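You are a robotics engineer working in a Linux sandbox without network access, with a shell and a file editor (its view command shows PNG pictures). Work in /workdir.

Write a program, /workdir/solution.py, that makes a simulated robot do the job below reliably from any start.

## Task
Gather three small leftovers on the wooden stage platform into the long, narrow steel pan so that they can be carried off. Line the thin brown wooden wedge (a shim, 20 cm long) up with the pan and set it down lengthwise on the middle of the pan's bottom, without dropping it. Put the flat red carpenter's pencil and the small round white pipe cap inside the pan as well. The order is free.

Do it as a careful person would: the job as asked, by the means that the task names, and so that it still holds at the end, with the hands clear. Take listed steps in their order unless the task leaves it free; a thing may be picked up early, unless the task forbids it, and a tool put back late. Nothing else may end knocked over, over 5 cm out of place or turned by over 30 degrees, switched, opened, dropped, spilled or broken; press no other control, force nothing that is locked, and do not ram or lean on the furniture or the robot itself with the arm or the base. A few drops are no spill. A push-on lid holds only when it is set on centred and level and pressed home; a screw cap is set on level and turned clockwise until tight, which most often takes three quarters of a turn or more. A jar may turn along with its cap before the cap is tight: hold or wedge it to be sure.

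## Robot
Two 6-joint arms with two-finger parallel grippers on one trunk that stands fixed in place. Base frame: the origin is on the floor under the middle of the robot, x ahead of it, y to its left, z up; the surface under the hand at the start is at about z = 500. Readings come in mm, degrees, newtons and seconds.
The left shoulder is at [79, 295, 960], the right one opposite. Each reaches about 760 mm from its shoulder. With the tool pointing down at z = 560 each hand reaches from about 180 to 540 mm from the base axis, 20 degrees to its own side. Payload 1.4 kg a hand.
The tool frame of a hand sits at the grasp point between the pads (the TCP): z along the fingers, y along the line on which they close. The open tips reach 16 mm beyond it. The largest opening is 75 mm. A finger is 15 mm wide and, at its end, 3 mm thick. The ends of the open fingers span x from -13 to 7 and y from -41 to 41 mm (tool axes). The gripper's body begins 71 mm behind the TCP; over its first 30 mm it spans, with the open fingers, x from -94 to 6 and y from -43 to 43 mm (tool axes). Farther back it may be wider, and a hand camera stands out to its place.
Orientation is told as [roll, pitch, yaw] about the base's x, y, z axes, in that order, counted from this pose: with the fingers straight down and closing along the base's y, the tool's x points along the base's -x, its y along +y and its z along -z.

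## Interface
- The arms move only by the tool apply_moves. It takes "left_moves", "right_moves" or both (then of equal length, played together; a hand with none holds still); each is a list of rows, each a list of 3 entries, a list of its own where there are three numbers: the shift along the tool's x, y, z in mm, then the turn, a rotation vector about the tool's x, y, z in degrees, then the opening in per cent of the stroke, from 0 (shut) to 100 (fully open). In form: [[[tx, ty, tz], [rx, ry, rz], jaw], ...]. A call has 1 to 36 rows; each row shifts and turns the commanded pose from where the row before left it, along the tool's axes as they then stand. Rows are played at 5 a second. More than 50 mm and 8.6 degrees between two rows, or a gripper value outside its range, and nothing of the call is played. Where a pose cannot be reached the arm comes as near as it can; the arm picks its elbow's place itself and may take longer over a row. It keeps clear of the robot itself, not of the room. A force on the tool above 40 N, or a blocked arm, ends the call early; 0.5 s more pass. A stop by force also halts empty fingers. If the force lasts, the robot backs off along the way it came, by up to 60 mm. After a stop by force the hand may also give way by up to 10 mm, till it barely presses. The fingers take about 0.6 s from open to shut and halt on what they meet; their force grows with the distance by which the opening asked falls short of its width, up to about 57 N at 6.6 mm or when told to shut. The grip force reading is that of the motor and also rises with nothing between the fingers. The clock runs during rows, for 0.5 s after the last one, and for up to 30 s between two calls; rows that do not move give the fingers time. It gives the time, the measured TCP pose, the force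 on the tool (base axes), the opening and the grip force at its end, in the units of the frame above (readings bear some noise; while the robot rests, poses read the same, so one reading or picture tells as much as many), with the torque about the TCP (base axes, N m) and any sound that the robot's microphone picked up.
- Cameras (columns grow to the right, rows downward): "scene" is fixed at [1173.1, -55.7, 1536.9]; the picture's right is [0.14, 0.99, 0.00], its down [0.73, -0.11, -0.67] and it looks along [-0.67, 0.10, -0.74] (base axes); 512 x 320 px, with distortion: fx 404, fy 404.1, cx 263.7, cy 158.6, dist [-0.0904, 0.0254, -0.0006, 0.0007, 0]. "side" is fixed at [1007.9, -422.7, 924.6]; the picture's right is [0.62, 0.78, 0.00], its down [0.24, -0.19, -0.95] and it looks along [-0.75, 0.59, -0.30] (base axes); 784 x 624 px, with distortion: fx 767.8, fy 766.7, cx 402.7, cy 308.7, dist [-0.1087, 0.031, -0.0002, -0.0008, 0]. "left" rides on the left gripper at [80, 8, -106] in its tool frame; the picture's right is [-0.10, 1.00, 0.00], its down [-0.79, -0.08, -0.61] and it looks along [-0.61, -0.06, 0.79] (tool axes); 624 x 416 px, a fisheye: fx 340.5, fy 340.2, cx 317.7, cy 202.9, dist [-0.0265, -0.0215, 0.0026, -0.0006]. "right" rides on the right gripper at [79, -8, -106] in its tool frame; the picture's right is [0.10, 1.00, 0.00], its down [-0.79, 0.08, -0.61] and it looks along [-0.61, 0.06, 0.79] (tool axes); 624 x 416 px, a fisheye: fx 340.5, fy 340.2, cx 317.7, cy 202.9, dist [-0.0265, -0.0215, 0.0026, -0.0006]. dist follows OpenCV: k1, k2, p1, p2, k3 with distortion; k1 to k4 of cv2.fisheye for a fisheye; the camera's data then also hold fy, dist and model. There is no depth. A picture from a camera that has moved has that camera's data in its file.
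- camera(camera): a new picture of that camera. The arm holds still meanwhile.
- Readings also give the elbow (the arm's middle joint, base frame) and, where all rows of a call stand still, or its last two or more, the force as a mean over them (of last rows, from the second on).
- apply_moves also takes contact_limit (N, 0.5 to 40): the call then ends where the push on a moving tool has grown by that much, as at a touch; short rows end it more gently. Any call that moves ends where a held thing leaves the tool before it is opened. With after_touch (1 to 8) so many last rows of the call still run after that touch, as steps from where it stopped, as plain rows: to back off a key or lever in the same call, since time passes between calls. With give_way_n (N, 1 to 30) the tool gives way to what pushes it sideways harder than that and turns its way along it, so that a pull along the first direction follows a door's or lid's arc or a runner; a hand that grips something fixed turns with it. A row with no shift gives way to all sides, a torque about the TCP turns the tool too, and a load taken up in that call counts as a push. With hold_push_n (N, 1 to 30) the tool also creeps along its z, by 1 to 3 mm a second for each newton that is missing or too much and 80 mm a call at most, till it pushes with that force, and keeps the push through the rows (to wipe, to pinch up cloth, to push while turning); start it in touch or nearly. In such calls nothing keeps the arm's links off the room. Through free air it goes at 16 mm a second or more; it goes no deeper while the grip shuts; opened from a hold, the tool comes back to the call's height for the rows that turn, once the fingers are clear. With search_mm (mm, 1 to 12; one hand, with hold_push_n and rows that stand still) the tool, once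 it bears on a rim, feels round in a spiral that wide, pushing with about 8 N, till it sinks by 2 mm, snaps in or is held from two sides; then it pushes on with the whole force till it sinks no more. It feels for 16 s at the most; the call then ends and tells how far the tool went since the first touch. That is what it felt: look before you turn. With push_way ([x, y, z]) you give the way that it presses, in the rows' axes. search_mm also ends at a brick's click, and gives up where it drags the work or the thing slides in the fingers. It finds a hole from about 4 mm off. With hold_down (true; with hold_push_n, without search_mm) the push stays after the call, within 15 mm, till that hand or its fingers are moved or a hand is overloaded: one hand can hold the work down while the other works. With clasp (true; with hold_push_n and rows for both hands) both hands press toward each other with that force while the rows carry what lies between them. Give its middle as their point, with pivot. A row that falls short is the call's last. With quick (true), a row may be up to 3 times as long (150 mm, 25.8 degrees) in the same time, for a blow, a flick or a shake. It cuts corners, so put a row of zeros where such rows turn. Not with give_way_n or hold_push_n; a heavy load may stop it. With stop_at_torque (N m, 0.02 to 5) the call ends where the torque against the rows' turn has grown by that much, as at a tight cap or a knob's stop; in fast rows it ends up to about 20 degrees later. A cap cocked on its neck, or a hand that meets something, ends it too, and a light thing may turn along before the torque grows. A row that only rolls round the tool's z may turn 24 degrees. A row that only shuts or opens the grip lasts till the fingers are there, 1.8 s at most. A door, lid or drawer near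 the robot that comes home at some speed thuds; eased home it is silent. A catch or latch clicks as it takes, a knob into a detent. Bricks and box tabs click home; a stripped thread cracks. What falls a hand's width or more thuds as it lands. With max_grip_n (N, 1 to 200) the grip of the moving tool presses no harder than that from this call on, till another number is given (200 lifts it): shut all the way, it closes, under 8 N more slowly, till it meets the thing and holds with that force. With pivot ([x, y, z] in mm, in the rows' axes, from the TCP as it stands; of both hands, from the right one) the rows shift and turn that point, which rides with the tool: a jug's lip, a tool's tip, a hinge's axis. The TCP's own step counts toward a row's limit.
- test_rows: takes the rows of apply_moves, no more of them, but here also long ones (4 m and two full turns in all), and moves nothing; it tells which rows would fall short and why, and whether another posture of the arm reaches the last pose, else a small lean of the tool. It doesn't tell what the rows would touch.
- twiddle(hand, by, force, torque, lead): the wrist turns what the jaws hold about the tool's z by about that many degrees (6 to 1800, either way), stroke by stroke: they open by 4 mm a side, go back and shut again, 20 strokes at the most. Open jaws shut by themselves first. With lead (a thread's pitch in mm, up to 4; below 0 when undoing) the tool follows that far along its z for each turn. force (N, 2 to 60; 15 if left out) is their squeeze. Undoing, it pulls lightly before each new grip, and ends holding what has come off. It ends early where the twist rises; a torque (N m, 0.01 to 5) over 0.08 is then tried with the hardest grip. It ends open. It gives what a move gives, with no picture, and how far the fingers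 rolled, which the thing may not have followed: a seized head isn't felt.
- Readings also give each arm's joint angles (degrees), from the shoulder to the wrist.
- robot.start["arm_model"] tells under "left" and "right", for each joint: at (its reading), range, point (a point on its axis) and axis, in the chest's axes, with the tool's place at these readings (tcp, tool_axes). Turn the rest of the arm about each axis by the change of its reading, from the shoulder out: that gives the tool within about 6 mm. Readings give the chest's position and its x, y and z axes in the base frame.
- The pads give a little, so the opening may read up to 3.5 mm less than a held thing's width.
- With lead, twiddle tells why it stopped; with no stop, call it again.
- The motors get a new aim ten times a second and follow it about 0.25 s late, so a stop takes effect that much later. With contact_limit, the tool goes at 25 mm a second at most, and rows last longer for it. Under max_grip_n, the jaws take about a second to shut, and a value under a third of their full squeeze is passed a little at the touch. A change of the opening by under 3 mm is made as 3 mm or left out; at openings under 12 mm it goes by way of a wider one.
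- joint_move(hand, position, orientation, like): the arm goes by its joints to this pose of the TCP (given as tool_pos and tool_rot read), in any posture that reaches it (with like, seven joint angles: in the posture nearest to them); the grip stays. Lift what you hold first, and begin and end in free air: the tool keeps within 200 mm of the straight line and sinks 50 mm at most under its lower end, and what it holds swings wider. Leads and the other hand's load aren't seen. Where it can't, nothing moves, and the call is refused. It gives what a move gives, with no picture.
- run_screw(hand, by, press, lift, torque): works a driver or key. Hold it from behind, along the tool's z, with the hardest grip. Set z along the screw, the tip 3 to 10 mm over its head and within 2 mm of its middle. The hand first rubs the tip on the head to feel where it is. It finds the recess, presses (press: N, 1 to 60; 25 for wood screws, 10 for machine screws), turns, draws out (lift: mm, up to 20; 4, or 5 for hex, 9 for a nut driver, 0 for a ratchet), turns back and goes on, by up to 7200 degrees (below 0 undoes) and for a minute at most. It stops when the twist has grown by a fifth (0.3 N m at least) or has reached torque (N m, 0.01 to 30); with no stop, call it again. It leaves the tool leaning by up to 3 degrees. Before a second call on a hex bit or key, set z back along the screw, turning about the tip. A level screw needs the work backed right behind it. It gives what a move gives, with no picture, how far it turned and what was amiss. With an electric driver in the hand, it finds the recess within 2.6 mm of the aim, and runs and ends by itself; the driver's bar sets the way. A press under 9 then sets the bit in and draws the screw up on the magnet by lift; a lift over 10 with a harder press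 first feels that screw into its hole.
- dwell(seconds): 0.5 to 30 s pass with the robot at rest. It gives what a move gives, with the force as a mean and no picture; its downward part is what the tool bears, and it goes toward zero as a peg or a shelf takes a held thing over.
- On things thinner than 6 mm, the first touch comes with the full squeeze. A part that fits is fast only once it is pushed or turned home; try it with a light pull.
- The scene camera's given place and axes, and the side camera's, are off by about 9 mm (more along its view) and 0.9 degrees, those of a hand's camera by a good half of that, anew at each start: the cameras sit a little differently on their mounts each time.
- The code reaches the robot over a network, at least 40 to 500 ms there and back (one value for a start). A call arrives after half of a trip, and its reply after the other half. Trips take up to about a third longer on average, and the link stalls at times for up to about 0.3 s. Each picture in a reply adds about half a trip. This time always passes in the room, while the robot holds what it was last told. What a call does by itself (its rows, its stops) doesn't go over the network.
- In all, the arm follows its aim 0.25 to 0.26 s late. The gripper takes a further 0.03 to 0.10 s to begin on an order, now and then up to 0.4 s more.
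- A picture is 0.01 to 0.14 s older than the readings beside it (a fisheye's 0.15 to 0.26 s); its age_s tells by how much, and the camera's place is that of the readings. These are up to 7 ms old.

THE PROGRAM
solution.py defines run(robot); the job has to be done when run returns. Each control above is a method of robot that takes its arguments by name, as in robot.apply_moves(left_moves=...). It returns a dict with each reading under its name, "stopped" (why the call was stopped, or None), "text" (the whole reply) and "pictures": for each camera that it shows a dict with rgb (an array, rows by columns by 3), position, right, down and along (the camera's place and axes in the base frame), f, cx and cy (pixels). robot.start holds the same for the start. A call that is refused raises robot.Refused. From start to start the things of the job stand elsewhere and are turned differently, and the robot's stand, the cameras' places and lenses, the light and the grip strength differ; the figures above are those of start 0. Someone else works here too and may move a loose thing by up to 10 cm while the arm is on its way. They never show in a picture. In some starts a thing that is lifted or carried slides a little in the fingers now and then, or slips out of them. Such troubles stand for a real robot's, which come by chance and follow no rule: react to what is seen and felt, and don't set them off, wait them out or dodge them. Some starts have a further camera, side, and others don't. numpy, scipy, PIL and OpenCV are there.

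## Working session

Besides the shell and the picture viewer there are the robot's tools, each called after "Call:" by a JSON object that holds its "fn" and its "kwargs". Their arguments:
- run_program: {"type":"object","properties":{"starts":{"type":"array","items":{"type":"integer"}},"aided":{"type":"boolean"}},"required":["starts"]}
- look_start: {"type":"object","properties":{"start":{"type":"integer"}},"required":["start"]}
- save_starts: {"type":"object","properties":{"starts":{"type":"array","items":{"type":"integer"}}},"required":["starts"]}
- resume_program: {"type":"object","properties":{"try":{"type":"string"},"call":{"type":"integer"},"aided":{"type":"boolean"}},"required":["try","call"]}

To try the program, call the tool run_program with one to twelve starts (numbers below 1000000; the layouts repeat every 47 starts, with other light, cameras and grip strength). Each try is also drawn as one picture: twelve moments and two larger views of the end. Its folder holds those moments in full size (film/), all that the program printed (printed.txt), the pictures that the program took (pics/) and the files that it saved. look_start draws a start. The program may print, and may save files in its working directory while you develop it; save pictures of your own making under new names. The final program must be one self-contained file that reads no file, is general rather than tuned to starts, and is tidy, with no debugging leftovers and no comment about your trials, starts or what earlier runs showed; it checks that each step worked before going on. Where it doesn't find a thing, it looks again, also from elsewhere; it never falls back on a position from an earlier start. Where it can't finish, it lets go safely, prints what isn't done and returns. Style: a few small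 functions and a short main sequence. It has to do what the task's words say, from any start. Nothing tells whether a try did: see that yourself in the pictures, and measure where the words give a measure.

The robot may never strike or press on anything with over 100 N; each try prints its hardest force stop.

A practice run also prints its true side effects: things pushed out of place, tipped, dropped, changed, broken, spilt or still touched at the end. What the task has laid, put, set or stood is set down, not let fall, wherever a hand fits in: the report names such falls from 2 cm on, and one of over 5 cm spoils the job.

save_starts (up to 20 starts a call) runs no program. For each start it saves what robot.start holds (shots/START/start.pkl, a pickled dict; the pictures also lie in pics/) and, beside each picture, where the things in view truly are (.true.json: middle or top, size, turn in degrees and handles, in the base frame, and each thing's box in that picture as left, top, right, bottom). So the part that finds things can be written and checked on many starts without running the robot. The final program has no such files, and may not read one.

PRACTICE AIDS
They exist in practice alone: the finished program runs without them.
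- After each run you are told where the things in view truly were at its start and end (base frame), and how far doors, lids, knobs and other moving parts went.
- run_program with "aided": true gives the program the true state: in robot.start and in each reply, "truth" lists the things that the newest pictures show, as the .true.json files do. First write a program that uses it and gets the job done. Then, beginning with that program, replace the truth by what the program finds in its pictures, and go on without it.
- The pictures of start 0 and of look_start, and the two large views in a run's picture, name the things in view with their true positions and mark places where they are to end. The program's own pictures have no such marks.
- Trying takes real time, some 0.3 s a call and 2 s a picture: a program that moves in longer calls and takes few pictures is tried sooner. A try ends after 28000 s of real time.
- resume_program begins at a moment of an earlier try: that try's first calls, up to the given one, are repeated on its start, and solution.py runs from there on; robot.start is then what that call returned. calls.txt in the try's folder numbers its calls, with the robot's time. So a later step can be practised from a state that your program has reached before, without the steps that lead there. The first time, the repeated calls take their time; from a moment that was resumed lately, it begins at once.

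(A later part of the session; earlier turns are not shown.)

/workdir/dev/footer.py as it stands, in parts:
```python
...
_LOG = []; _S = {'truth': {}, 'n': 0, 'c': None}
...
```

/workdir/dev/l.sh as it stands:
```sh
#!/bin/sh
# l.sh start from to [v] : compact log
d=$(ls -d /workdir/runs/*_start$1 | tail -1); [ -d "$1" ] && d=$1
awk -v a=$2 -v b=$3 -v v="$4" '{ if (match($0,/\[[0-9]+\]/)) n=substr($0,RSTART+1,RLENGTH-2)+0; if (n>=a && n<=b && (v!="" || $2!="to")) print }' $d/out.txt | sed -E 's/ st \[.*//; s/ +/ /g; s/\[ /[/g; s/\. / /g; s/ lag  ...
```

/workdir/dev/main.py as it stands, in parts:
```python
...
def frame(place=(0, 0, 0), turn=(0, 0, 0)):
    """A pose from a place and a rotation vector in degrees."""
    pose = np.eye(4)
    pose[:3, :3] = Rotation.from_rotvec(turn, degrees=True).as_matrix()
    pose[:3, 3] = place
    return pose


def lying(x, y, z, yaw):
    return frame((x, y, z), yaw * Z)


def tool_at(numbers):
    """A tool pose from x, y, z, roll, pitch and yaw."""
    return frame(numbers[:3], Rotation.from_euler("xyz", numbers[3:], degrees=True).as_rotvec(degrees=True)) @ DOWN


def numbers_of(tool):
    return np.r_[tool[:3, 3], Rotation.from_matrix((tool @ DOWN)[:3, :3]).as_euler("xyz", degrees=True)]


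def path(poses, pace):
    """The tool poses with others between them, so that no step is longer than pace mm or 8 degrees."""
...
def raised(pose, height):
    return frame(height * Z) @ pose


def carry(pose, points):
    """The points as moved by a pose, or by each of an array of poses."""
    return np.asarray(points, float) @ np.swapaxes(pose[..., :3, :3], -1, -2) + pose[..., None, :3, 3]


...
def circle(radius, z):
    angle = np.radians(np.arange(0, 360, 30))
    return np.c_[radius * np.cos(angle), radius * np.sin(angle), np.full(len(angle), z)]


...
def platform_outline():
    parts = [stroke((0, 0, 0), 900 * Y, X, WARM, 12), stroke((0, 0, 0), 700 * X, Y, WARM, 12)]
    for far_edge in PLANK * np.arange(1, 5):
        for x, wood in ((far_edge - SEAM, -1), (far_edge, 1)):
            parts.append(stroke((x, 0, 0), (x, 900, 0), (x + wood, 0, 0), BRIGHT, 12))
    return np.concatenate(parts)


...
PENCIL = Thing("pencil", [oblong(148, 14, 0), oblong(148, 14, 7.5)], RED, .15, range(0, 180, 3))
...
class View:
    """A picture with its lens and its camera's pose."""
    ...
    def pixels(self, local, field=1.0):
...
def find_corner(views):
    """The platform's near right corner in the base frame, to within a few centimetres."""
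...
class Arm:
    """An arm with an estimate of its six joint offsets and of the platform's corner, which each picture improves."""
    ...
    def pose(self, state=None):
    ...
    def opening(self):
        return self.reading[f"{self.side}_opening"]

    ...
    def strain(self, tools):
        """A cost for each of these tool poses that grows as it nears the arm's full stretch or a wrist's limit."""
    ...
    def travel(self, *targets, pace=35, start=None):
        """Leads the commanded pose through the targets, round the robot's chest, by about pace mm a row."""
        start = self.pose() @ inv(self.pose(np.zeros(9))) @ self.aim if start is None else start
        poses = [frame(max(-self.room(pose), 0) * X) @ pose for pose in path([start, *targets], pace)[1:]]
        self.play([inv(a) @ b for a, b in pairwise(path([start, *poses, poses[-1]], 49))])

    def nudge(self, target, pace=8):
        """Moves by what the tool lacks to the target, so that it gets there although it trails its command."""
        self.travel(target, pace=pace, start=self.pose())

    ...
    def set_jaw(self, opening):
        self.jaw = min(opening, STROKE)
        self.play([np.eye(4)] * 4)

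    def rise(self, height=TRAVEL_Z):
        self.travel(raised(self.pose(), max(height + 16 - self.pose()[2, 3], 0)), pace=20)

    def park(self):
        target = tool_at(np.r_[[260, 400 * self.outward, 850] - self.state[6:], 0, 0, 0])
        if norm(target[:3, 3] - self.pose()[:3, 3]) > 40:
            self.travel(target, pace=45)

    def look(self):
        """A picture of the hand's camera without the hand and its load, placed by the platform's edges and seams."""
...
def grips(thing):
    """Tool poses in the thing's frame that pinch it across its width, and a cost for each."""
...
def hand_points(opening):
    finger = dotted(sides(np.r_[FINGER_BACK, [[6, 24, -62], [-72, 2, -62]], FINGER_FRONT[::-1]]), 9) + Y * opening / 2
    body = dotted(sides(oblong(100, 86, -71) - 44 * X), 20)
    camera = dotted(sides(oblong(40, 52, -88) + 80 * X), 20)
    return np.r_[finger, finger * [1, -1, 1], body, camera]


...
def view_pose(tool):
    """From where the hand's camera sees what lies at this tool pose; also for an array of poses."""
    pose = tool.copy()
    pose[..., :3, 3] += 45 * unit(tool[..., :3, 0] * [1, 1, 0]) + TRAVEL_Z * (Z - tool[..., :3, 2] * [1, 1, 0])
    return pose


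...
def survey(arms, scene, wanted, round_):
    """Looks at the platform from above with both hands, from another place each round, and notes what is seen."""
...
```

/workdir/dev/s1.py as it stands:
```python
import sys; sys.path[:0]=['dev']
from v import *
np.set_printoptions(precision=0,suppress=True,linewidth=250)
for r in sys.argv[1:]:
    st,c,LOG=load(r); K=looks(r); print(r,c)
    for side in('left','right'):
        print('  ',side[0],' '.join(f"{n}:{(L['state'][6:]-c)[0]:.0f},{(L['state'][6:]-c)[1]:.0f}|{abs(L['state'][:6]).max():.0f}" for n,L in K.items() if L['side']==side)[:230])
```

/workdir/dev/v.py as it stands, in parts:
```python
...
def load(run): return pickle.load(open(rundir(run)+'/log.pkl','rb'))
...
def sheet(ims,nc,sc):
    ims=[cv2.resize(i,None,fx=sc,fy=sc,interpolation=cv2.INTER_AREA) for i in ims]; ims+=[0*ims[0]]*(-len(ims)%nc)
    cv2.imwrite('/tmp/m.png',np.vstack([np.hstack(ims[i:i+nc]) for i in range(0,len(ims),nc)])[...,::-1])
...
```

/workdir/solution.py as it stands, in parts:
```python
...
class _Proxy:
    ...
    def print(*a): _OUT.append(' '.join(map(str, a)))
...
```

```bash
cd /workdir; dev/l.sh 7 16 29 v | cut -c1-120; echo; dev/l.sh 12 32 99 | grep -v "look\|find shim\|find pencil" | cut -c1-100 | head -40; echo; dev/l.sh 10 5 45 | grep -v "look\|find cap\|find pencil\|find pan" | cut -c1-100
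```

```text
 [16] to [148.2 201 55.2 0 -40 -75.7] miss [12.1 -2.2 11.8 1.9 -0.8 -1.2] F [-2.5, 1.6, 2.5]
[17] look left at [160.7 201.4 66 1.9 -40.6 -77 ]
 [17] follow shim d [0 0.9] -0.1 sh 0.75 err [6.3 1.4] 0.2
 [18] to [149.1 201.2 43.2 -0 -40 -75.8] miss [3.5 -3.3 3.9 0.2 0.1 0.1] F [-1.0, 1.3, 2.6]
 [19] to [149.1 201.2 43.2 -0 -40 -75.8] miss [-1.2 -0.9 -2.2 -0.2 0.1 0.2] F [5.9, -4.6, -2.4]
 [20] to [149.1 201.2 43.2 -0 -40 -75.8] miss [-3.5 0.5 -4.7 -0.5 0.3 0.3] F [1.0, -0.6, -1.3]
 [21] to [149.1 201.2 43.2 -0 -40 -75.8] miss [-2.5 1.6 -4 -0.6 0.2 0.3] F [-1.0, 0.3, -0.3]
 [22] to [149.1 201.2 25.2 -0 -40 -75.8] miss [3.9 -4 7.2 0.5 -0.6 -0.4] F [-5.5, 4.2, 5.1]
 [23] to [149.1 201.2 9.2 -0 -40 -75.8] miss [3.8 -3.6 8.1 -0 -0 -0 ] F [1.1, -0.8, 3.9]
 [24] jaw 0 -> 33.0 23.4N at [153.8 196.7 16 0.1 -40.7 -75.9] F [-3.1, 2.1, 5.4]
 [25] to [153.8 196.7 126 0.1 -40.7 -75.9] miss [-6.6 9.5 -9.4 -0.7 0.8 0.4] F [4.7, -3.2, -3.9]
 [26] to [139.5 335.4 130 0 0 60 ] miss [-13.6 -7.4 -4.2 0.9 3 -2.1] F [2.7, -1.1, -2.0]
[27] look left at [126.8 324.1 128.6 0.2 3.5 57.4]
 [27] find pan [174.6 425 0 ] y-4 sc 0.33 sh 0.98 err [0.5 -11 ] -0.7 tz 39
 [28] to [174.9 425 114.2 0 -40 -3.7] miss [-9.4 -4.8 -8.2 1.5 1.1 -0.7] F [1.1, -2.4, -1.3]
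[29] look left at [164.7 421.1 104.8 1.4 -38.7 -4.1]
set_down: the pan is not where it was

 [32] find pan [153.6 380.5 0 ] y-10 sc 0.42 sh 0.66 err [-2.5 2.1] -0.1 tz 39
 [32] find cap [249.7 147.6 0 ] y0 sc 0.73 sh 0.74 err [-1.3 0.4] 0.0 tz 18
PLAN cap right tool [245.9 146.5 29.1 0 -30 15 ] grip [-4 0 29.1] via [60 280 0.]
 [35] find cap [250.7 149.7 0 ] y0 sc 0.68 sh 0.74 err [-3.4 -0.7] 0.0 tz 18
pick: the cap is not where it was
 [40] find pan [148.9 385.7 0 ] y-11 sc 0.40 sh 0.74 err [3.1 -2.2] -0.9 tz 39
 [42] find pan [152.4 383.6 0 ] y-10 sc 0.36 sh 0.64 err [-0.8 -0.7] -0.0 tz 39
 [40] find cap [369.6 335.1 0 ] y0 sc 0.33 sh 0.44 err [-213.6 -66.2] 0.0 tz 18
 [42] find cap [251.2 149.2 0 ] y0 sc 0.72 sh 0.85 err [-3.5 0 ] 0.0 tz 18
PLAN cap right tool [247.4 148.2 29.1 0 -30 15 ] grip [-4 0 29.1] via [60 280 0.]
 [45] find cap [251.7 149.4 0 ] y0 sc 0.65 sh 0.80 err [-4 0.2] 0.0 tz 18
pick: the cap is not where it was
 [50] find pan [149.6 386.2 0 ] y-11 sc 0.41 sh 0.57 err [2.4 -2.8] -0.5 tz 39
 [52] find pan [151.8 384.7 0 ] y-10 sc 0.38 sh 0.64 err [0 -1.7] 0.1 tz 39
 [50] find cap [369.5 334.1 0 ] y0 sc 0.36 sh 0.38 err [-213 -65.6] 0.0 tz 18
 [52] find cap [251.1 149 0 ] y-0 sc 0.74 sh 0.91 err [-3.3 0.2] 0.0 tz 18
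PLAN cap right tool [247.3 147.9 29.1 0 -30 15 ] grip [-4 0 29.1] via [60 280 0.]
 [55] find cap [252.1 150.4 0 ] y0 sc 0.56 sh 0.74 err [-5 -0.2] 0.0 tz 18
pick: the cap is not where it was
 [60] find pan [149.1 385.4 0 ] y-11 sc 0.41 sh 0.68 err [2.8 -1.9] -0.9 tz 39
 [62] find pan [152.2 383.4 0 ] y-10 sc 0.38 sh 0.64 err [-0.6 -0.5] 0.1 tz 39
 [60] find cap [369.6 335.8 0 ] y0 sc 0.38 sh 0.38 err [-214.1 -66.8] 0.0 tz 18
 [62] find cap [250.6 148.1 0 ] y-0 sc 0.73 sh 0.79 err [-2.3 0.5] 0.0 tz 18
PLAN cap right tool [246.7 147.1 29.1 0 -30 15 ] grip [-4 0 29.1] via [60 280 0.]
 [65] find cap [251.8 149 0 ] y0 sc 0.64 sh 0.74 err [-3.8 0.6] 0.0 tz 18
pick: the cap is not where it was
 [70] find pan [148.9 385.9 0 ] y-11 sc 0.40 sh 0.61 err [3 -2.4] -0.7 tz 39
 [72] find pan [152.1 384 0 ] y-10 sc 0.38 sh 0.64 err [-0.4 -1 ] 0.2 tz 39
 [70] find cap [369.5 334.4 0 ] y0 sc 0.40 sh 0.47 err [-213.2 -65.7] 0.0 tz 18
 [72] find cap [251 148.3 0 ] y-0 sc 0.73 sh 0.82 err [-2.7 0.6] 0.0 tz 18
PLAN pencil left tool [103.3 161.4 16.5 -0 -20 -67.4] grip [-2.7 0 16.5] via None
 [77] follow pencil d [0 0.3] 0.1 sh 1.00 err [-11.4 -0.1] -0.2
 [84] jaw 0 -> 13.1 17.8N at [107.8 159.2 21.4 -0.1 -19.5 -67 ] F [0.3, 0.4, 6.2]
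 [87] find pan [155.1 447 0 ] y-26 sc 0.31 sh 0.89 err [7.4 -12 ] -0.5 tz 39
 [89] follow pan d [0 -2.6] 1.2 sh 0.95 err [8.7 -7.8] -0.3
 [96] jaw 24.0 -> 24.1 0.2N at [192.5 425.4 29.1 -0.3 -19.6 -25.2] F [-0.3, -0.3, 0.5]
 [99] find pan [158.7 435.4 0 ] y-25 sc 0.38 sh 0.60 err [0.4 -1.3] -0.4 tz 39
 [99] find cap [247.3 148.5 0 ] y0 sc 0.39 sh 0.72 err [-0 -2.] 0.0 tz 18

 [7] find shim [91.7 244.2 0 ] y4 sc 0.58 sh 0.96 err [1.7 -1.3] -0.6 tz 4
pick: the shim is not where it was
 [12] find shim [138.8 268.6 0 ] y4 sc 0.61 sh 1.00 err [0.6 -0.6] 0.1 tz 4
 [14] find shim [138.6 268 0 ] y4 sc 0.47 sh 0.92 err [0.9 -0.1] 0.3 tz 4
PLAN shim left tool [138.1 268.5 16.1 0 -5 4.1] grip [-0.7 0 16.1] via None
 [17] find shim [138.4 268.5 0 ] y5 sc 0.70 sh 0.97 err [1 -0.6] 0.5 tz 4
 [19] follow shim d [-0 -0.5] 0.1 sh 0.85 err [1 -0.] 0.6
 [23] jaw 0 -> 0.0 1.6N at [148.9 263.9 22 -0.3 -5.5 4.4] F [4.1, -1.6, 6.3]
pick: the fingers missed the shim
 [24] jaw 44.0 -> 43.9 0.0N at [152 255.3 22.7 -2.1 -6.2 4.6] F [4.2, -2.6, 5.9]
 [27] find shim [137.4 268.9 0 ] y4 sc 0.59 sh 1.00 err [1.1 0.1] 0.1 tz 4
 [29] find shim [137.3 269.3 0 ] y5 sc 0.55 sh 1.00 err [1.2 -0.4] 0.7 tz 4
PLAN shim left tool [136.7 268.8 16.1 0 -5 4.1] grip [-0.7 0 16.1] via None
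 [32] find shim [137.7 268.8 0 ] y5 sc 0.74 sh 0.99 err [0.8 0.1] 0.5 tz 4
 [34] follow shim d [-0 -0.3] 0.2 sh 0.90 err [0.8 0.4] 0.8
 [39] jaw 0 -> 0.0 27.2N at [146.8 264.5 21.4 0.2 -5.9 4.4] F [1.4, -0.4, 7.1]
pick: the fingers missed the shim
 [40] jaw 44.0 -> 43.6 0.1N at [150.3 252 22.8 -2.2 -6.6 4.4] F [-3.1, 0.7, 8.3]
 [43] find shim [136.3 269.5 0 ] y4 sc 0.59 sh 1.00 err [0.2 0.5] 0.3 tz 4
 [45] find shim [135.9 270.2 0 ] y5 sc 0.49 sh 1.00 err [0.6 -0.2] 0.6 tz 4
PLAN shim left tool [135.6 269.5 16.1 0 -5 4.3] grip [-0.7 0 16.1] via None
```

```bash
cd /workdir; dev/l.sh 3 80 145 | grep -v "look\|find shim\|find cap" | cut -c1-100 | head -24; echo;  dev/l.sh 8 94 113 v | grep -v "look\|find shim\|find cap\|find pan" | cut -c1-130; python3 dev/v.py 4 0.75 12:37,47,77,87 10:9,19,27,34 3:63,94,99,111 8:34,65,85,114
```

```text
 [80] find pan [180 401.3 0 ] y0 sc 0.39 sh 0.60 err [-1.5 -0.3] 0.2 tz 39
 [80] find pencil [158.1 72.3 0 ] y132 sc 0.63 sh 1.00 err [-9.4 -0.4] -0.2 tz 4
PLAN cap left tool [61.4 167.1 29.5 0 -15 -135 ] grip [-7.1 0 29.5] via None
 [85] follow cap d [-0.5 -0.4] 0.1 sh 0.76 err [2.6 2.6] 0.0
 [89] jaw 0 -> 51.0 21.8N at [60.5 167.8 29.2 0 -14.9 -135 ] F [-2.3, 1.6, 1.8]
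 [92] find pan [169 381.4 0 ] y-13 sc 0.27 sh 0.34 err [9.5 19.6] -12.6 tz 39
set_down: the pan is not where it was
 [97] find pan [167.8 372.8 0 ] y-15 sc 0.29 sh 0.41 err [10.7 28.2] -15.1 tz 39
set_down: the pan is not where it was
 [108] jaw 66.0 -> 65.9 0.1N at [60 165.4 33.7 0.5 -15 -135.2] F [-1.4, 2.9, 0.9]
 [111] find pan [180.5 405.2 0 ] y-0 sc 0.53 sh 0.71 err [-2 -4.2] -0.5 tz 39
 [113] find pan [179.9 401.5 0 ] y0 sc 0.40 sh 0.61 err [-1.4 -0.5] 0.3 tz 39
 [111] find pencil [157.4 72.5 0 ] y131 sc 0.72 sh 1.00 err [-8.8 -0.1] -0.5 tz 4
 [113] find pencil [157.9 72.5 0 ] y132 sc 0.67 sh 1.00 err [-9.1 -0.4] -0.1 tz 4
PLAN cap left tool [56.4 175.9 29.5 0 -15 -150 ] grip [-7.1 0 29.5] via None
 [118] follow cap d [-0.4 -0.2] 0.1 sh 0.71 err [3.5 3 ] 0.0
 [122] jaw 0 -> 51.0 21.4N at [51.2 180.7 27.2 -0.5 -15.3 -150.1] F [2.1, -3.3, -0.3]
 [125] find pan [170.4 383.1 0 ] y-12 sc 0.27 sh 0.34 err [8.1 17.9] -12.1 tz 39
set_down: the pan is not where it was
 [130] find pan [160.2 403.4 0 ] y-2 sc 0.26 sh 0.75 err [18.3 -2.4] -2.4 tz 39
 [132] follow pan d [0 7.5] 2.3 sh 0.89 err [18 -9.9] -0.1
 [141] jaw 66.0 -> 65.9 0.1N at [247.6 404.5 40.5 -0.4 -15.1 74.9] F [1.5, -1.2, 0.1]
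 [144] find pan [180.7 406.1 0 ] y-1 sc 0.56 sh 0.67 err [-2.2 -5.1] -0.5 tz 39
 [144] find pencil [157.8 72.4 0 ] y131 sc 0.72 sh 1.00 err [-9.1 -0.2] -0.6 tz 4

 [95] to [-10 130 340 0 0 0.] miss [-6.7 -19.5 -8.2 -1.3 -0.3 0.9] F [0.6, -0.5, -0.8]
 [94] find pencil [249.1 244.6 0 ] y15 sc 0.54 sh 0.95 err [-10.8 -2.8] -1.1 tz 4
 [96] find pencil [248.6 243.3 0 ] y16 sc 0.68 sh 1.00 err [-9.9 -1.7] -0.1 tz 4
PLAN pencil right tool [224.4 236.5 15.2 0 -40 15.9] grip [-25.1 0 15.2] via [100 280 30.]
 [97] to [-90.8 623.9 352.5 0 0 0 ] miss [-7.4 -4.8 -5.4 0.3 1.3 0.4] F [2.3, -0.1, 0.3]
 [98] to [113.1 204.8 125.2 0 -40 15.9] miss [6 11.4 8.1 1.1 -0.3 -1.9] F [-2.7, -2.9, 4.4]
 [99] find pencil [246.8 243.8 0 ] y16 sc 0.68 sh 0.96 err [-8.3 -2.6] -0.5 tz 4
 [100] to [222.6 237.1 55.2 0 -40 15.5] miss [2.8 11.3 8.6 0.3 -0.6 -0.2] F [-7.7, -4.0, 4.2]
 [101] follow pencil d [0 -3.5] -0.3 sh 1.00 err [-8.3 0.8] -0.7
 [102] to [223.5 233.9 43.2 0 -40 15.3] miss [0.6 -0.3 -1 -0.2 0.5 0.1] F [-5.4, -2.6, 4.0]
 [103] to [223.5 233.9 25.2 0 -40 15.3] miss [1.2 0.1 0.5 -0.1 0.2 -0 ] F [-8.4, -5.9, 6.6]
 STOP 104 stopped in row 6 (right hand): the force on the tool passed its limit at 40 N (the readings are from after the stop); th
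pick: stopped in row 6 (right hand): the force on the tool passed its limit at 40 N (the readings are from after the stop); the co
 [105] to [253.1 253.9 126 1.7 -43.9 14 ] miss [-18.1 -13.4 -30.3 -1.6 3.3 1.1] F [11.9, 7.5, -9.3]
 [106] to [-10 400 340 0 0 0.] miss [17.2 2.4 4.3 -0 -1.7 0.2] F [-1.1, 1.6, 0.3]
 [108] to [-10 130 340 0 0 0.] miss [-11.1 -19.8 -15.2 -0.9 0.1 1.7] F [0.8, 0.6, -0.5]
 [107] find pencil [249.4 244.4 0 ] y15 sc 0.53 sh 0.95 err [-11 -2.5] -1.3 tz 4
 [109] find pencil [248.6 243.5 0 ] y16 sc 0.68 sh 1.00 err [-9.9 -1.8] -0.3 tz 4
PLAN pencil right tool [224.4 236.7 15.2 0 -40 15.7] grip [-25.1 0 15.2] via [100 280 30.]
 [110] to [-90.7 623.7 352.5 0 0 0 ] miss [-6.8 -1.3 -4.9 0.6 1.5 0.4] F [3.0, 1.9, -0.9]
 [111] to [113 205.3 125.2 0 -40 15.7] miss [7.4 15.1 4 1.4 -0.5 -1.8] F [-0.6, -0.9, 1.3]
 [112] find pencil [249.4 244.5 0 ] y16 sc 0.69 sh 0.96 err [-11 -2.6] -0.5 tz 4
 [113] to [225.2 237.8 55.2 0 -40 15.5] miss [1.3 11.2 4.7 0.6 -0.7 -0.4] F [-8.3, -6.2, 5.5]
```

View /tmp/m.png

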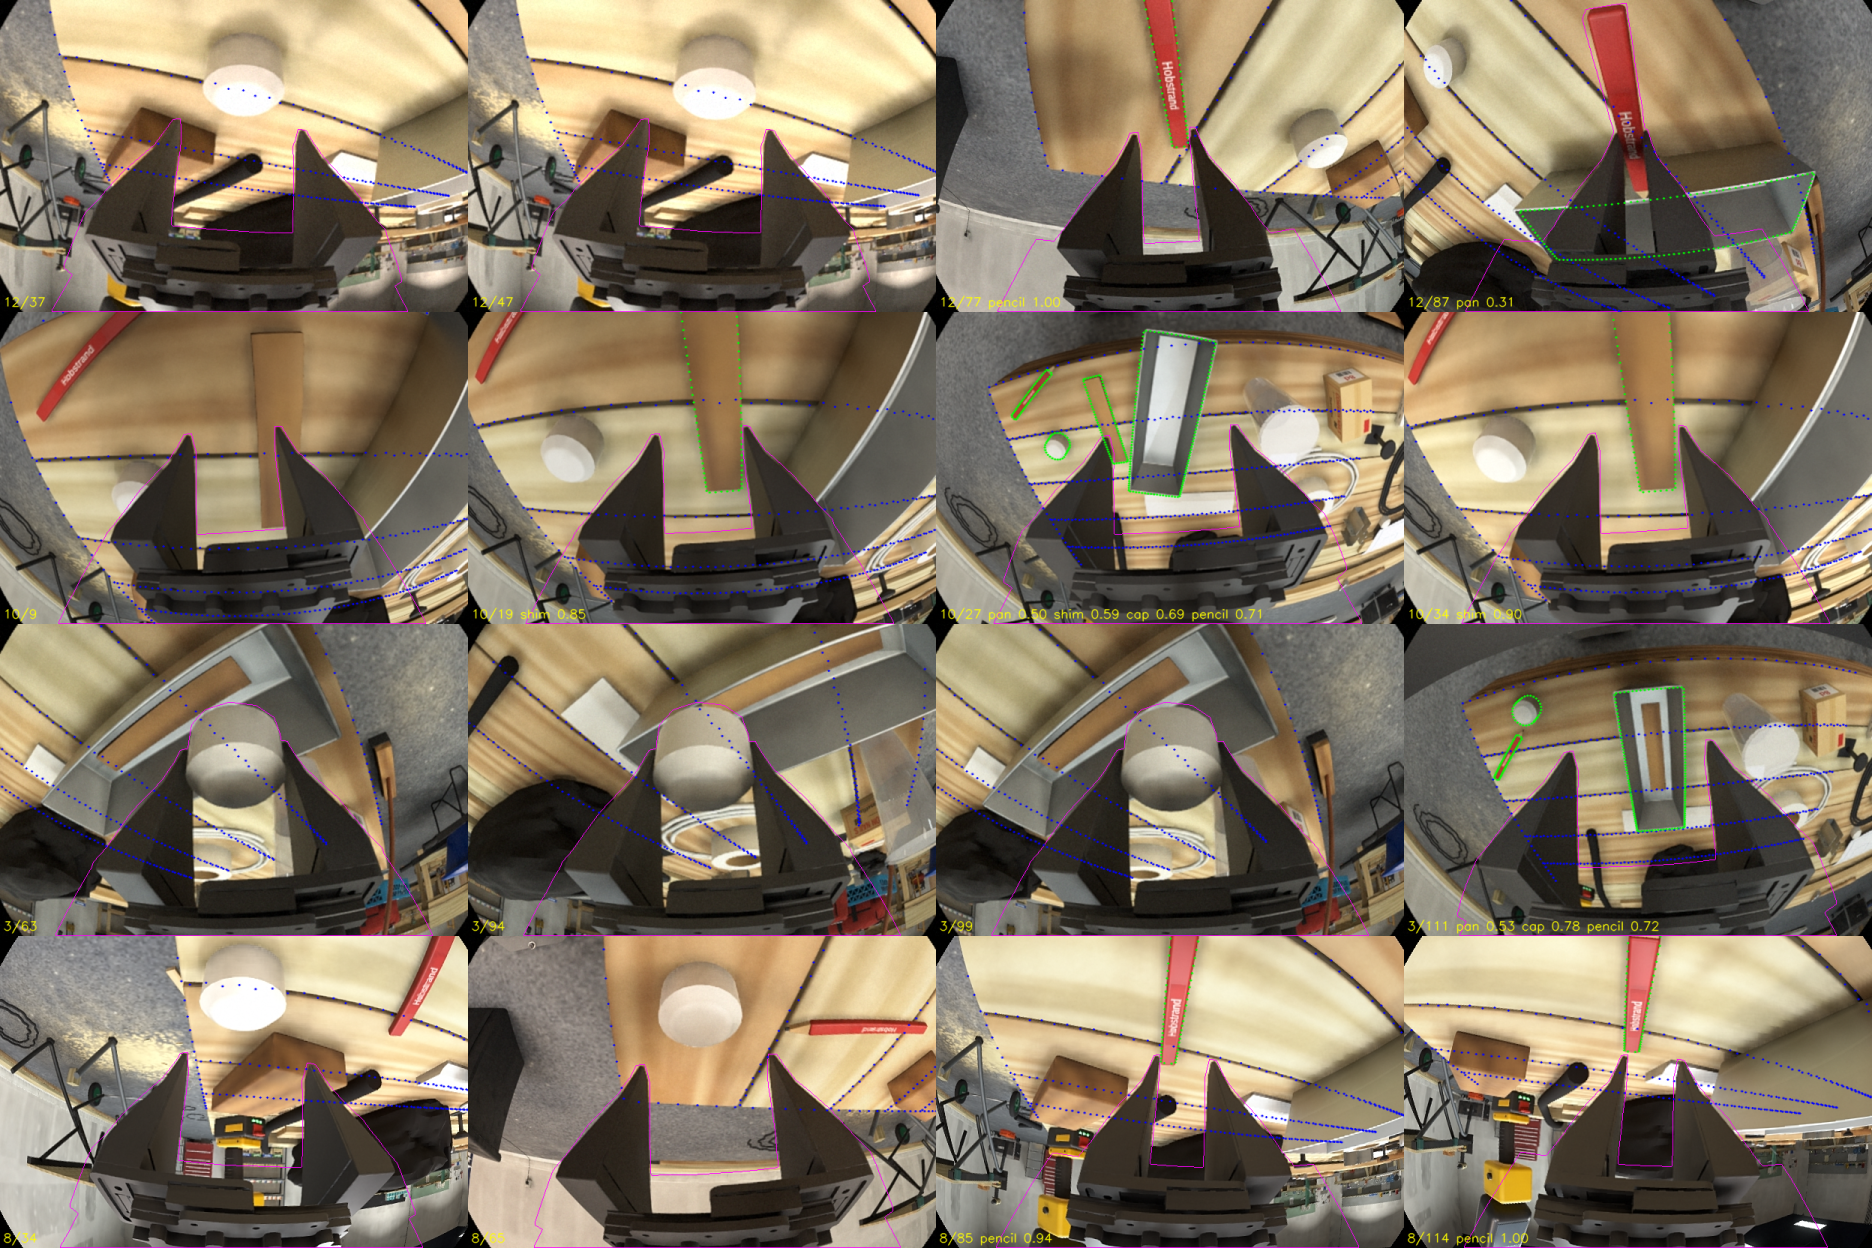

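```bash
cd /workdir; sed -e '/^def run(robot)/,$d' dev/main.py > solution.py; cat >> solution.py <<'E'
def run(robot):
    import pickle
    np.set_printoptions(precision=1, suppress=True, linewidth=200)
    corner = find_corner([View(robot.start["pictures"][name]) for name in ("scene", "left", "right")])
    L, R = arms = [Arm(robot, side, corner) for side in ("left", "right")]
    survey(arms, {}, [], 0); L.park(); shots = []
    for yaw, jaw in ((-38+90, 50), (-38, 50), (-38, 75), (-38-45, 30)):
        R.jaw = jaw; R.travel(tool_at([190, 0, 200, 0, 0, yaw])); R.set_jaw(jaw)
        shots.append((robot.camera(camera="side")["pictures"]["side"], frame(R.state[6:]) @ R.pose(), R.opening()))
    pickle.dump(shots, open("hand.pkl", "wb"))
    grip = grips(PENCIL)[0]; R.jaw = 30
    R.travel(tool_at([150, 40, 200, 0, 0, 0]))
    for x, tilt in ((170, 0), (250, 25), (310, 40), (345, 45)):
        T = lying(x, 50, 0, 12) @ grip[(tilt + 10) // 5 * 5]; print("==", x, tilt, R.strain(T))
        R.travel(view_pose(T)); R.look(); R.travel(raised(T, 95), raised(T, 50), pace=25); R.look()
        def show(tag): print(tag, numbers_of(R.pose()) - numbers_of(T), R.reading["right_force"])
        for h in (36, 24, 12): R.nudge(raised(T, h)); show(h)
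        try:
            for k in range(7): R.nudge(raised(R.pose(), -3)); show("  s")
        except Trouble as t: print(t)
        R.travel(raised(T, 50))
        for h in (36, 24, 12): R.nudge(raised(T, h))
        show(12)
        way = (-R.pose()[2, :3]).tolist()
        R.reading = robot.apply_moves(right_moves=[[[0,0,0],[0,0,0],40]] * 8, hold_push_n=2, push_way=way); show("  push"); print(R.reading["stopped"], [l[:200] for l in R.reading["text"].split("\n") if not l.startswith(("left", "right_", "chest", "time", "right joints"))])
        R.aim = R.pose(np.zeros(9)); R.rise(); show("  up")
E
```

```text
(no output)
```

Call:
{"fn": "run_program", "kwargs": {"starts": [0], "aided": true}}

```text
start 0: the program ran to its end; ended at 131 s after 98 calls; force stops 0; side effects: none; picture: runs/011_start0/film.png
truly, at the start (base frame, mm): cedar shim middle [495.0, 29.0, 504.0], turned 6.0 degrees; mud pan top [480.0, 180.0, 504.0], turned 180.0 degrees; carpenter pencil middle [363.0, -109.0, 504.0], turned -121.0 degrees; mud pan middle [480.0, 180.0, 539.0], turned 180.0 degrees; pipe cap middle [511.0, -70.0, 518.0], turned -171.0 degrees; drink cup lid middle [400.0, 350.0, 663.0], turned 160.0 degrees; iced drink cup middle [400.0, 350.0, 580.0], turned 160.0 degrees; baseboard offcut middle [680.0, 200.0, 506.0], turned 177.0 degrees
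truly, at the end (base frame, mm): cedar shim middle [495.0, 29.0, 504.0], turned 6.0 degrees; mud pan top [480.0, 180.0, 504.0], turned 180.0 degrees; carpenter pencil middle [363.0, -109.0, 504.0], turned -121.0 degrees; mud pan middle [480.0, 180.0, 539.0], turned 180.0 degrees; pipe cap middle [511.0, -70.0, 518.0], turned -171.0 degrees; lumber offcut middle [751.0, -129.0, 519.0], turned 162.0 degrees; drink cup lid middle [400.0, 350.0, 663.0], turned 160.0 degrees; iced drink cup middle [400.0, 350.0, 580.0], turned 160.0 degrees; nail box middle [410.0, 550.0, 535.0], turned -163.0 degrees; baseboard offcut middle [680.0, 200.0, 506.0], turned 177.0 degrees; battery lamp battery latch middle [1022.0, -100.0, 538.0], turned to 0.0 degrees (shut 0.0, open 50.0); battery pack middle [1070.0, -140.0, 526.0], turned 50.0 degrees; battery lamp middle [1070.0, -140.0, 664.0], turned 50.0 degrees
truly, parts that move: battery lamp battery latch turns from 0 (shut) to 50 (open) degrees: 0 at the start, 0 to 0 on the way, 0 at the end
8 -2.  -0.1 -0.  -0.1] [-7.4, -1.7, 5.5]
  s [ 3.  -0.7 -2.5 -0.1  0.2  0. ] [-10.9, -3.1, 10.1]
  s [ 4.1 -1.2 -2.4 -0.1  0.4 -0.1] [-5.4, -2.1, 7.1]
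12 [ 1.2  1.  13.   0.  -0.4 -0.2] [-7.7, -2.7, 5.3]
  push [ 3.4  0.8 -2.   0.  -0.1 -0.3] [-5.7, -2.1, 6.2]
None []
  up [-4.5 -1.7 91.8 -0.1  0.8 -0.2] [5.0, 2.9, -4.0]
== 250 25 0.0
36 [ 1.9  0.  37.4 -0.  -0.2  0.2] [-4.9, -0.9, 4.1]
24 [-1.2 -0.7 24.  -0.   0.2  0.1] [-4.3, -0.5, 3.7]
12 [ 3.4  0.5 12.   0.  -0.4  0.1] [-4.7, -1.1, 5.0]
  s [ 2.7  0.3  9.8  0.  -0.3  0.1] [-4.8, -0.5, 4.0]
  s [ 2.9  0.4  6.4  0.  -0.3  0.1] [-5.6, -0.4, 4.1]
  s [ 4.8 -0.   4.2  0.  -0.5  0. ] [-5.5, -1.4, 2.9]
  s [ 4.5  0.8  3.4 -0.  -0.1  0.1] [-6.4, -1.5, 4.9]
  s [3.8 0.7 2.7 0.  0.5 0. ] [-7.0, -1.4, 7.7]
  s [ 3.9  0.8  2.2 -0.   0.6  0. ] [-6.9, -2.2, 9.5]
  s [ 4.3  0.9  2.3 -0.   0.8  0. ] [-7.1, -2.3, 11.6]
12 [-1.8 -2.  11.  -0.   0.4 -0.2] [-4.9, -1.7, 3.9]
  push [-2.3 -2.   2.9 -0.1  1.1 -0.2] [-9.0, -1.2, 9.2]
None []
  up [-9.8 -4.1 93.4 -0.1  1.1 -0.2] [7.2, 2.5, -6.4]
== 310 40 0.0
36 [ 2.  -1.5 35.6  0.1 -0.4  0.3] [-5.6, -1.8, 3.6]
24 [-1.1 -2.2 21.8 -0.1  0.2 -0. ] [-5.7, -2.1, 4.8]
12 [ 0.9  1.2 13.4  0.  -0.   0. ] [-5.4, -1.6, 4.9]
  s [-1.3  0.7  9.6  0.   0.3  0. ] [-4.2, -1.8, 3.7]
  s [0.  1.  7.2 0.  0.1 0. ] [-4.2, -1.4, 4.4]
  s [1.  1.2 5.1 0.  0.1 0. ] [-5.4, -2.1, 5.1]
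  s [ 2.8  0.7  5.6  0.   0.3 -0.1] [1.5, 0.5, 2.5]
  s [ 2.4  1.7  5.  -0.3  0.8  0.1] [-9.6, -2.1, 12.3]
  s [ 2.3  0.7  4.6 -0.3  1.5  0.1] [-10.4, -2.6, 14.8]
  s [ 2.3  0.7  3.9 -0.4  2.1  0.1] [-11.8, -3.2, 18.0]
12 [-0.8  1.1  9.3  0.1  0.3  0. ] [-2.7, -0.6, 4.0]
  push [ 0.8  0.5  4.7  0.1  0.9 -0.1] [-11.6, -2.5, 12.6]
None []
  up [-11.2  -0.5  91.   -0.    1.5   0.3] [4.0, -0.4, -3.7]
== 345 45 1.474671857020475
36 [ 0.7 -0.5 37.1  0.5  0.  -0. ] [-5.4, -0.4, 5.0]
24 [-1.8 -0.1 21.7  0.1  0.1  0.2] [-6.1, -1.3, 4.8]
12 [ 2.   0.  14.8  0.2 -0.2  0.1] [-6.8, -1.6, 5.8]
  s [ 2.1  0.  12.2  0.2 -0.1  0.1] [-4.2, -0.4, 4.3]
  s [ 0.9 -2.2  6.7 -0.1  0.1 -0. ] [-11.7, -1.8, 8.4]
  s [ 4.  -0.5  6.8 -0.1 -0.3  0.1] [-4.8, -0.9, 4.2]
  s [ 5.7 -0.3  6.7 -0.1 -0.4 -0.1] [-6.6, -2.3, 6.2]
  s [ 7.1  1.1  6.5 -0.1 -0.5  0. ] [-6.9, -0.8, 7.4]
  s [ 8.3  1.1  5.7 -0.2 -0.4  0. ] [-7.4, -2.2, 8.8]
  s [10.3  0.2  4.9 -0.3 -0.6 -0.1] [-7.0, -1.5, 8.8]
12 [ 2.3  0.  13.1  0.4 -0.1 -0.3] [-4.2, 0.1, 4.5]
  push [ 7.4  0.1  5.9  0.4 -0.5 -0.4] [-2.2, 0.2, 3.5]
None []
  up [-5.4 -1.  89.2  0.3  1.4 -0.2] [6.0, 1.0, -4.4]
```

```bash
cd /workdir; cat > dev/h1.py <<'E'
import sys,pickle; sys.path[:0]=['dev']
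from v import *
S=pickle.load(open('runs/011_start0/hand.pkl','rb')); ims=[]
for pic,T,op in S:
    v=View(pic); c=v.pixels(carry(inv(v.pose)@T,[[0,0,-70]]))[0]; o=np.int32(c-[150,130]); k=3
    im=cv2.resize(np.uint8(255*(pic['rgb'][o[1]:o[1]+240,o[0]:o[0]+300]/255.)**.6),None,fx=k,fy=k,interpolation=cv2.INTER_CUBIC)
    for u in v.pixels(carry(inv(v.pose)@T,hand_points(op))): cv2.circle(im,tuple(np.int32((u-o+.5)*k)),2,(255,0,0),-1)
    ims.append(im)
sheet(ims,2,1)
E
python3 dev/h1.py
```

```text
(no output)
```

View /tmp/m.png

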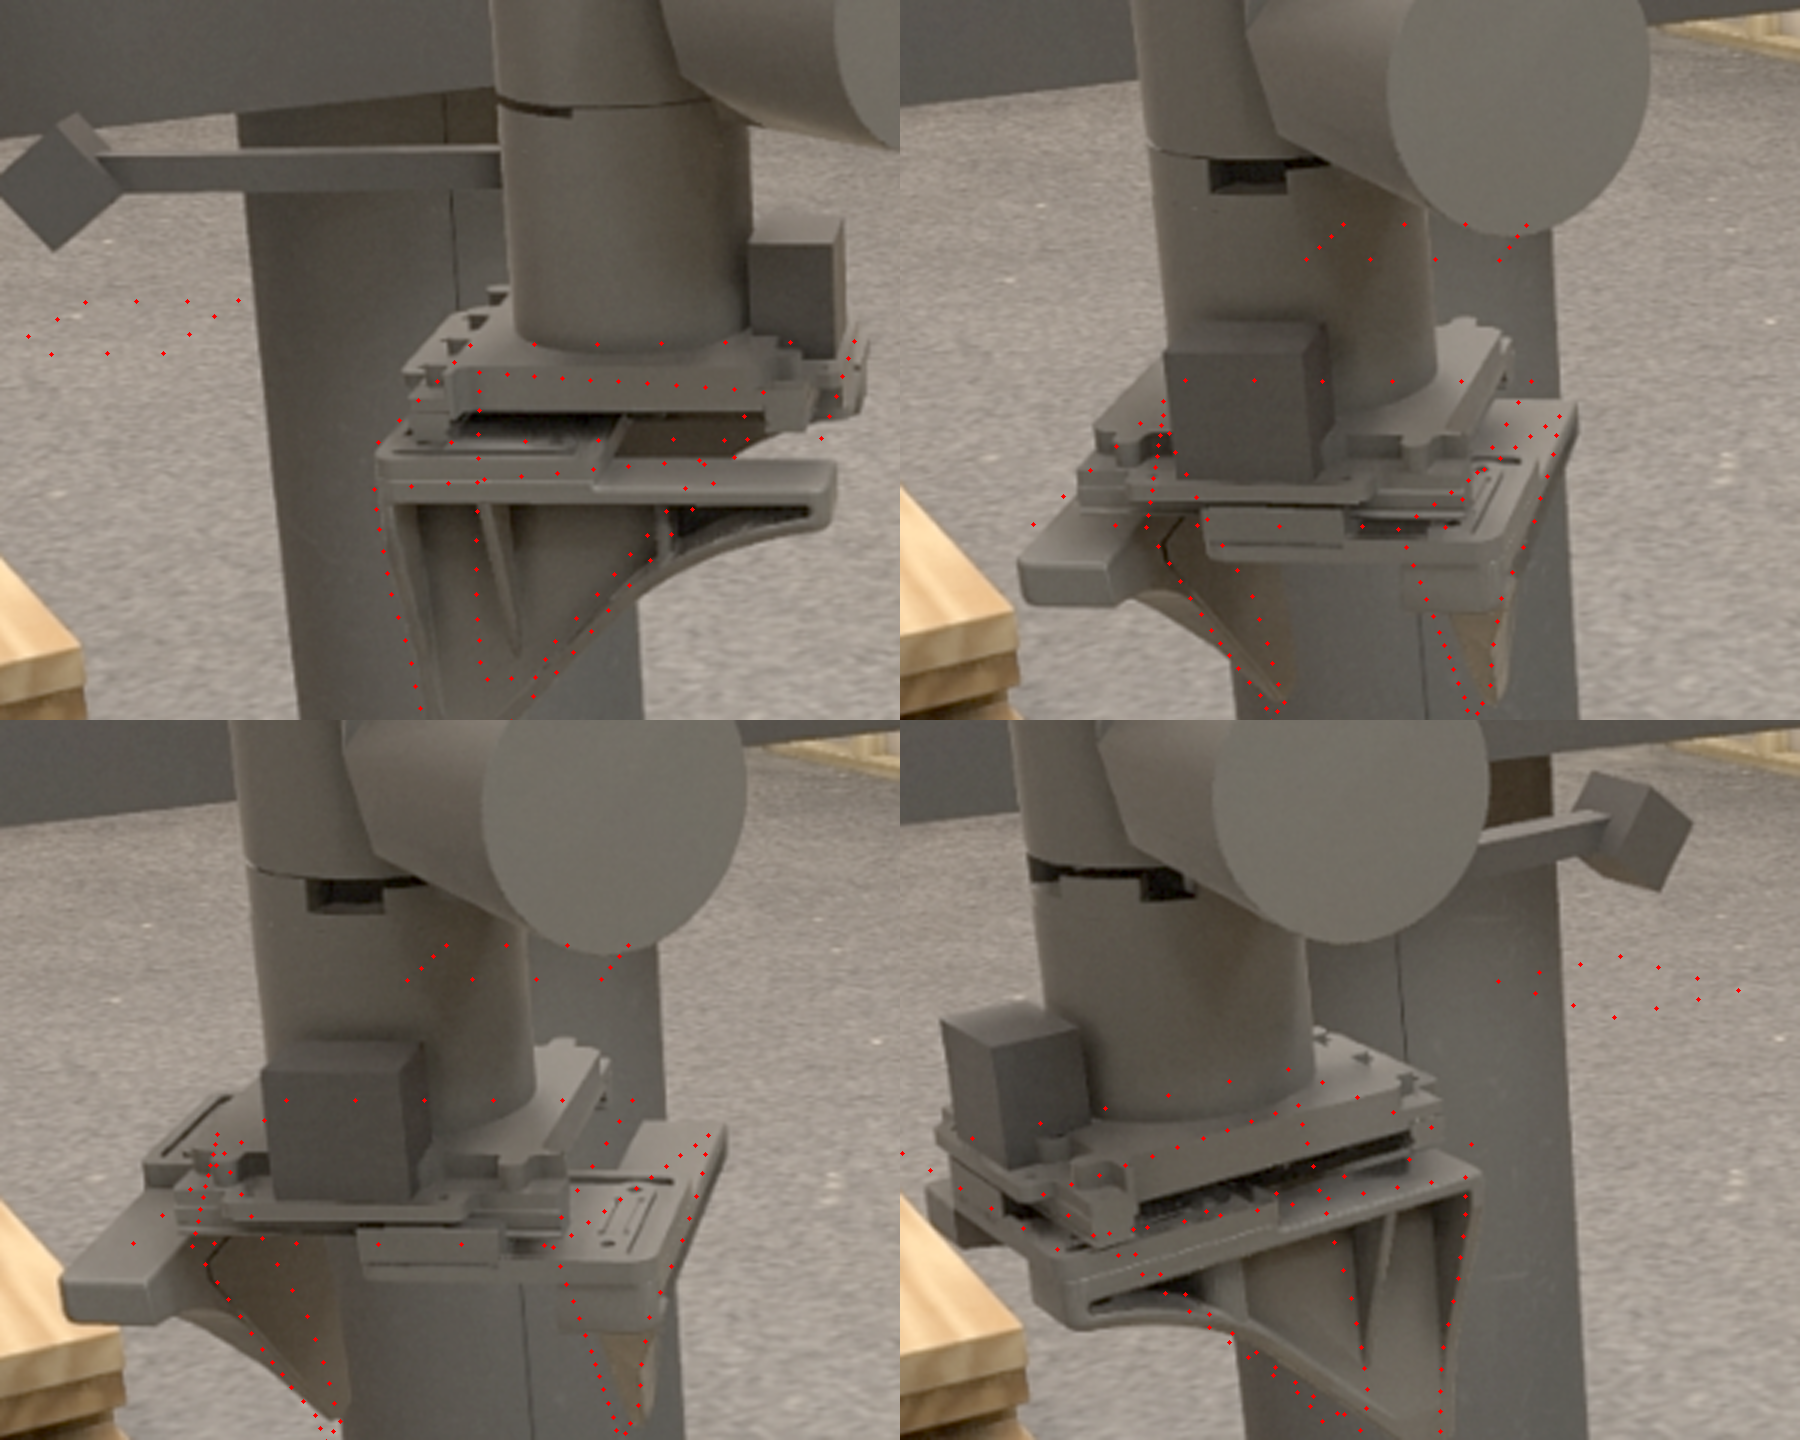

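```bash
cd /workdir
sed -e '/^def run(robot)/,$d' dev/main.py | sed 's/stroke((0, 0, 0), 900 \* Y, X, WARM, 12), stroke((0, 0, 0), 700 \* X, Y, WARM, 12)/stroke((0, 0, 0), 900 * Y, X, BRIGHT, 12), stroke((0, 0, 0), 700 * X, Y, BRIGHT, 12)/' > solution.py; cat >> solution.py <<'E'
def run(robot):
    corner = find_corner([View(robot.start["pictures"][name]) for name in ("scene", "left", "right")])
    L, R = arms = [Arm(robot, side, corner) for side in ("left", "right")]
    _LOG.append(("corner", corner))
    for arm, n in ((R, [60, 130, 340, 0, 10, 0]), (L, [60, 400, 340, 0, 10, 0]), (R, [150, 70, 340, 0, 5, 90]), (L, [150, 390, 340, 0, 12, -90]), (R, [130, 130, 340, 0, 0, 0]), (L, [130, 400, 340, 0, 0, 0])):
        try: arm.travel(tool_at(n), pace=45)
        except Trouble as t: print("T", n, t)
        arm.look()
E
cat dev/footer.py >> solution.py
```

```text
(no output)
```

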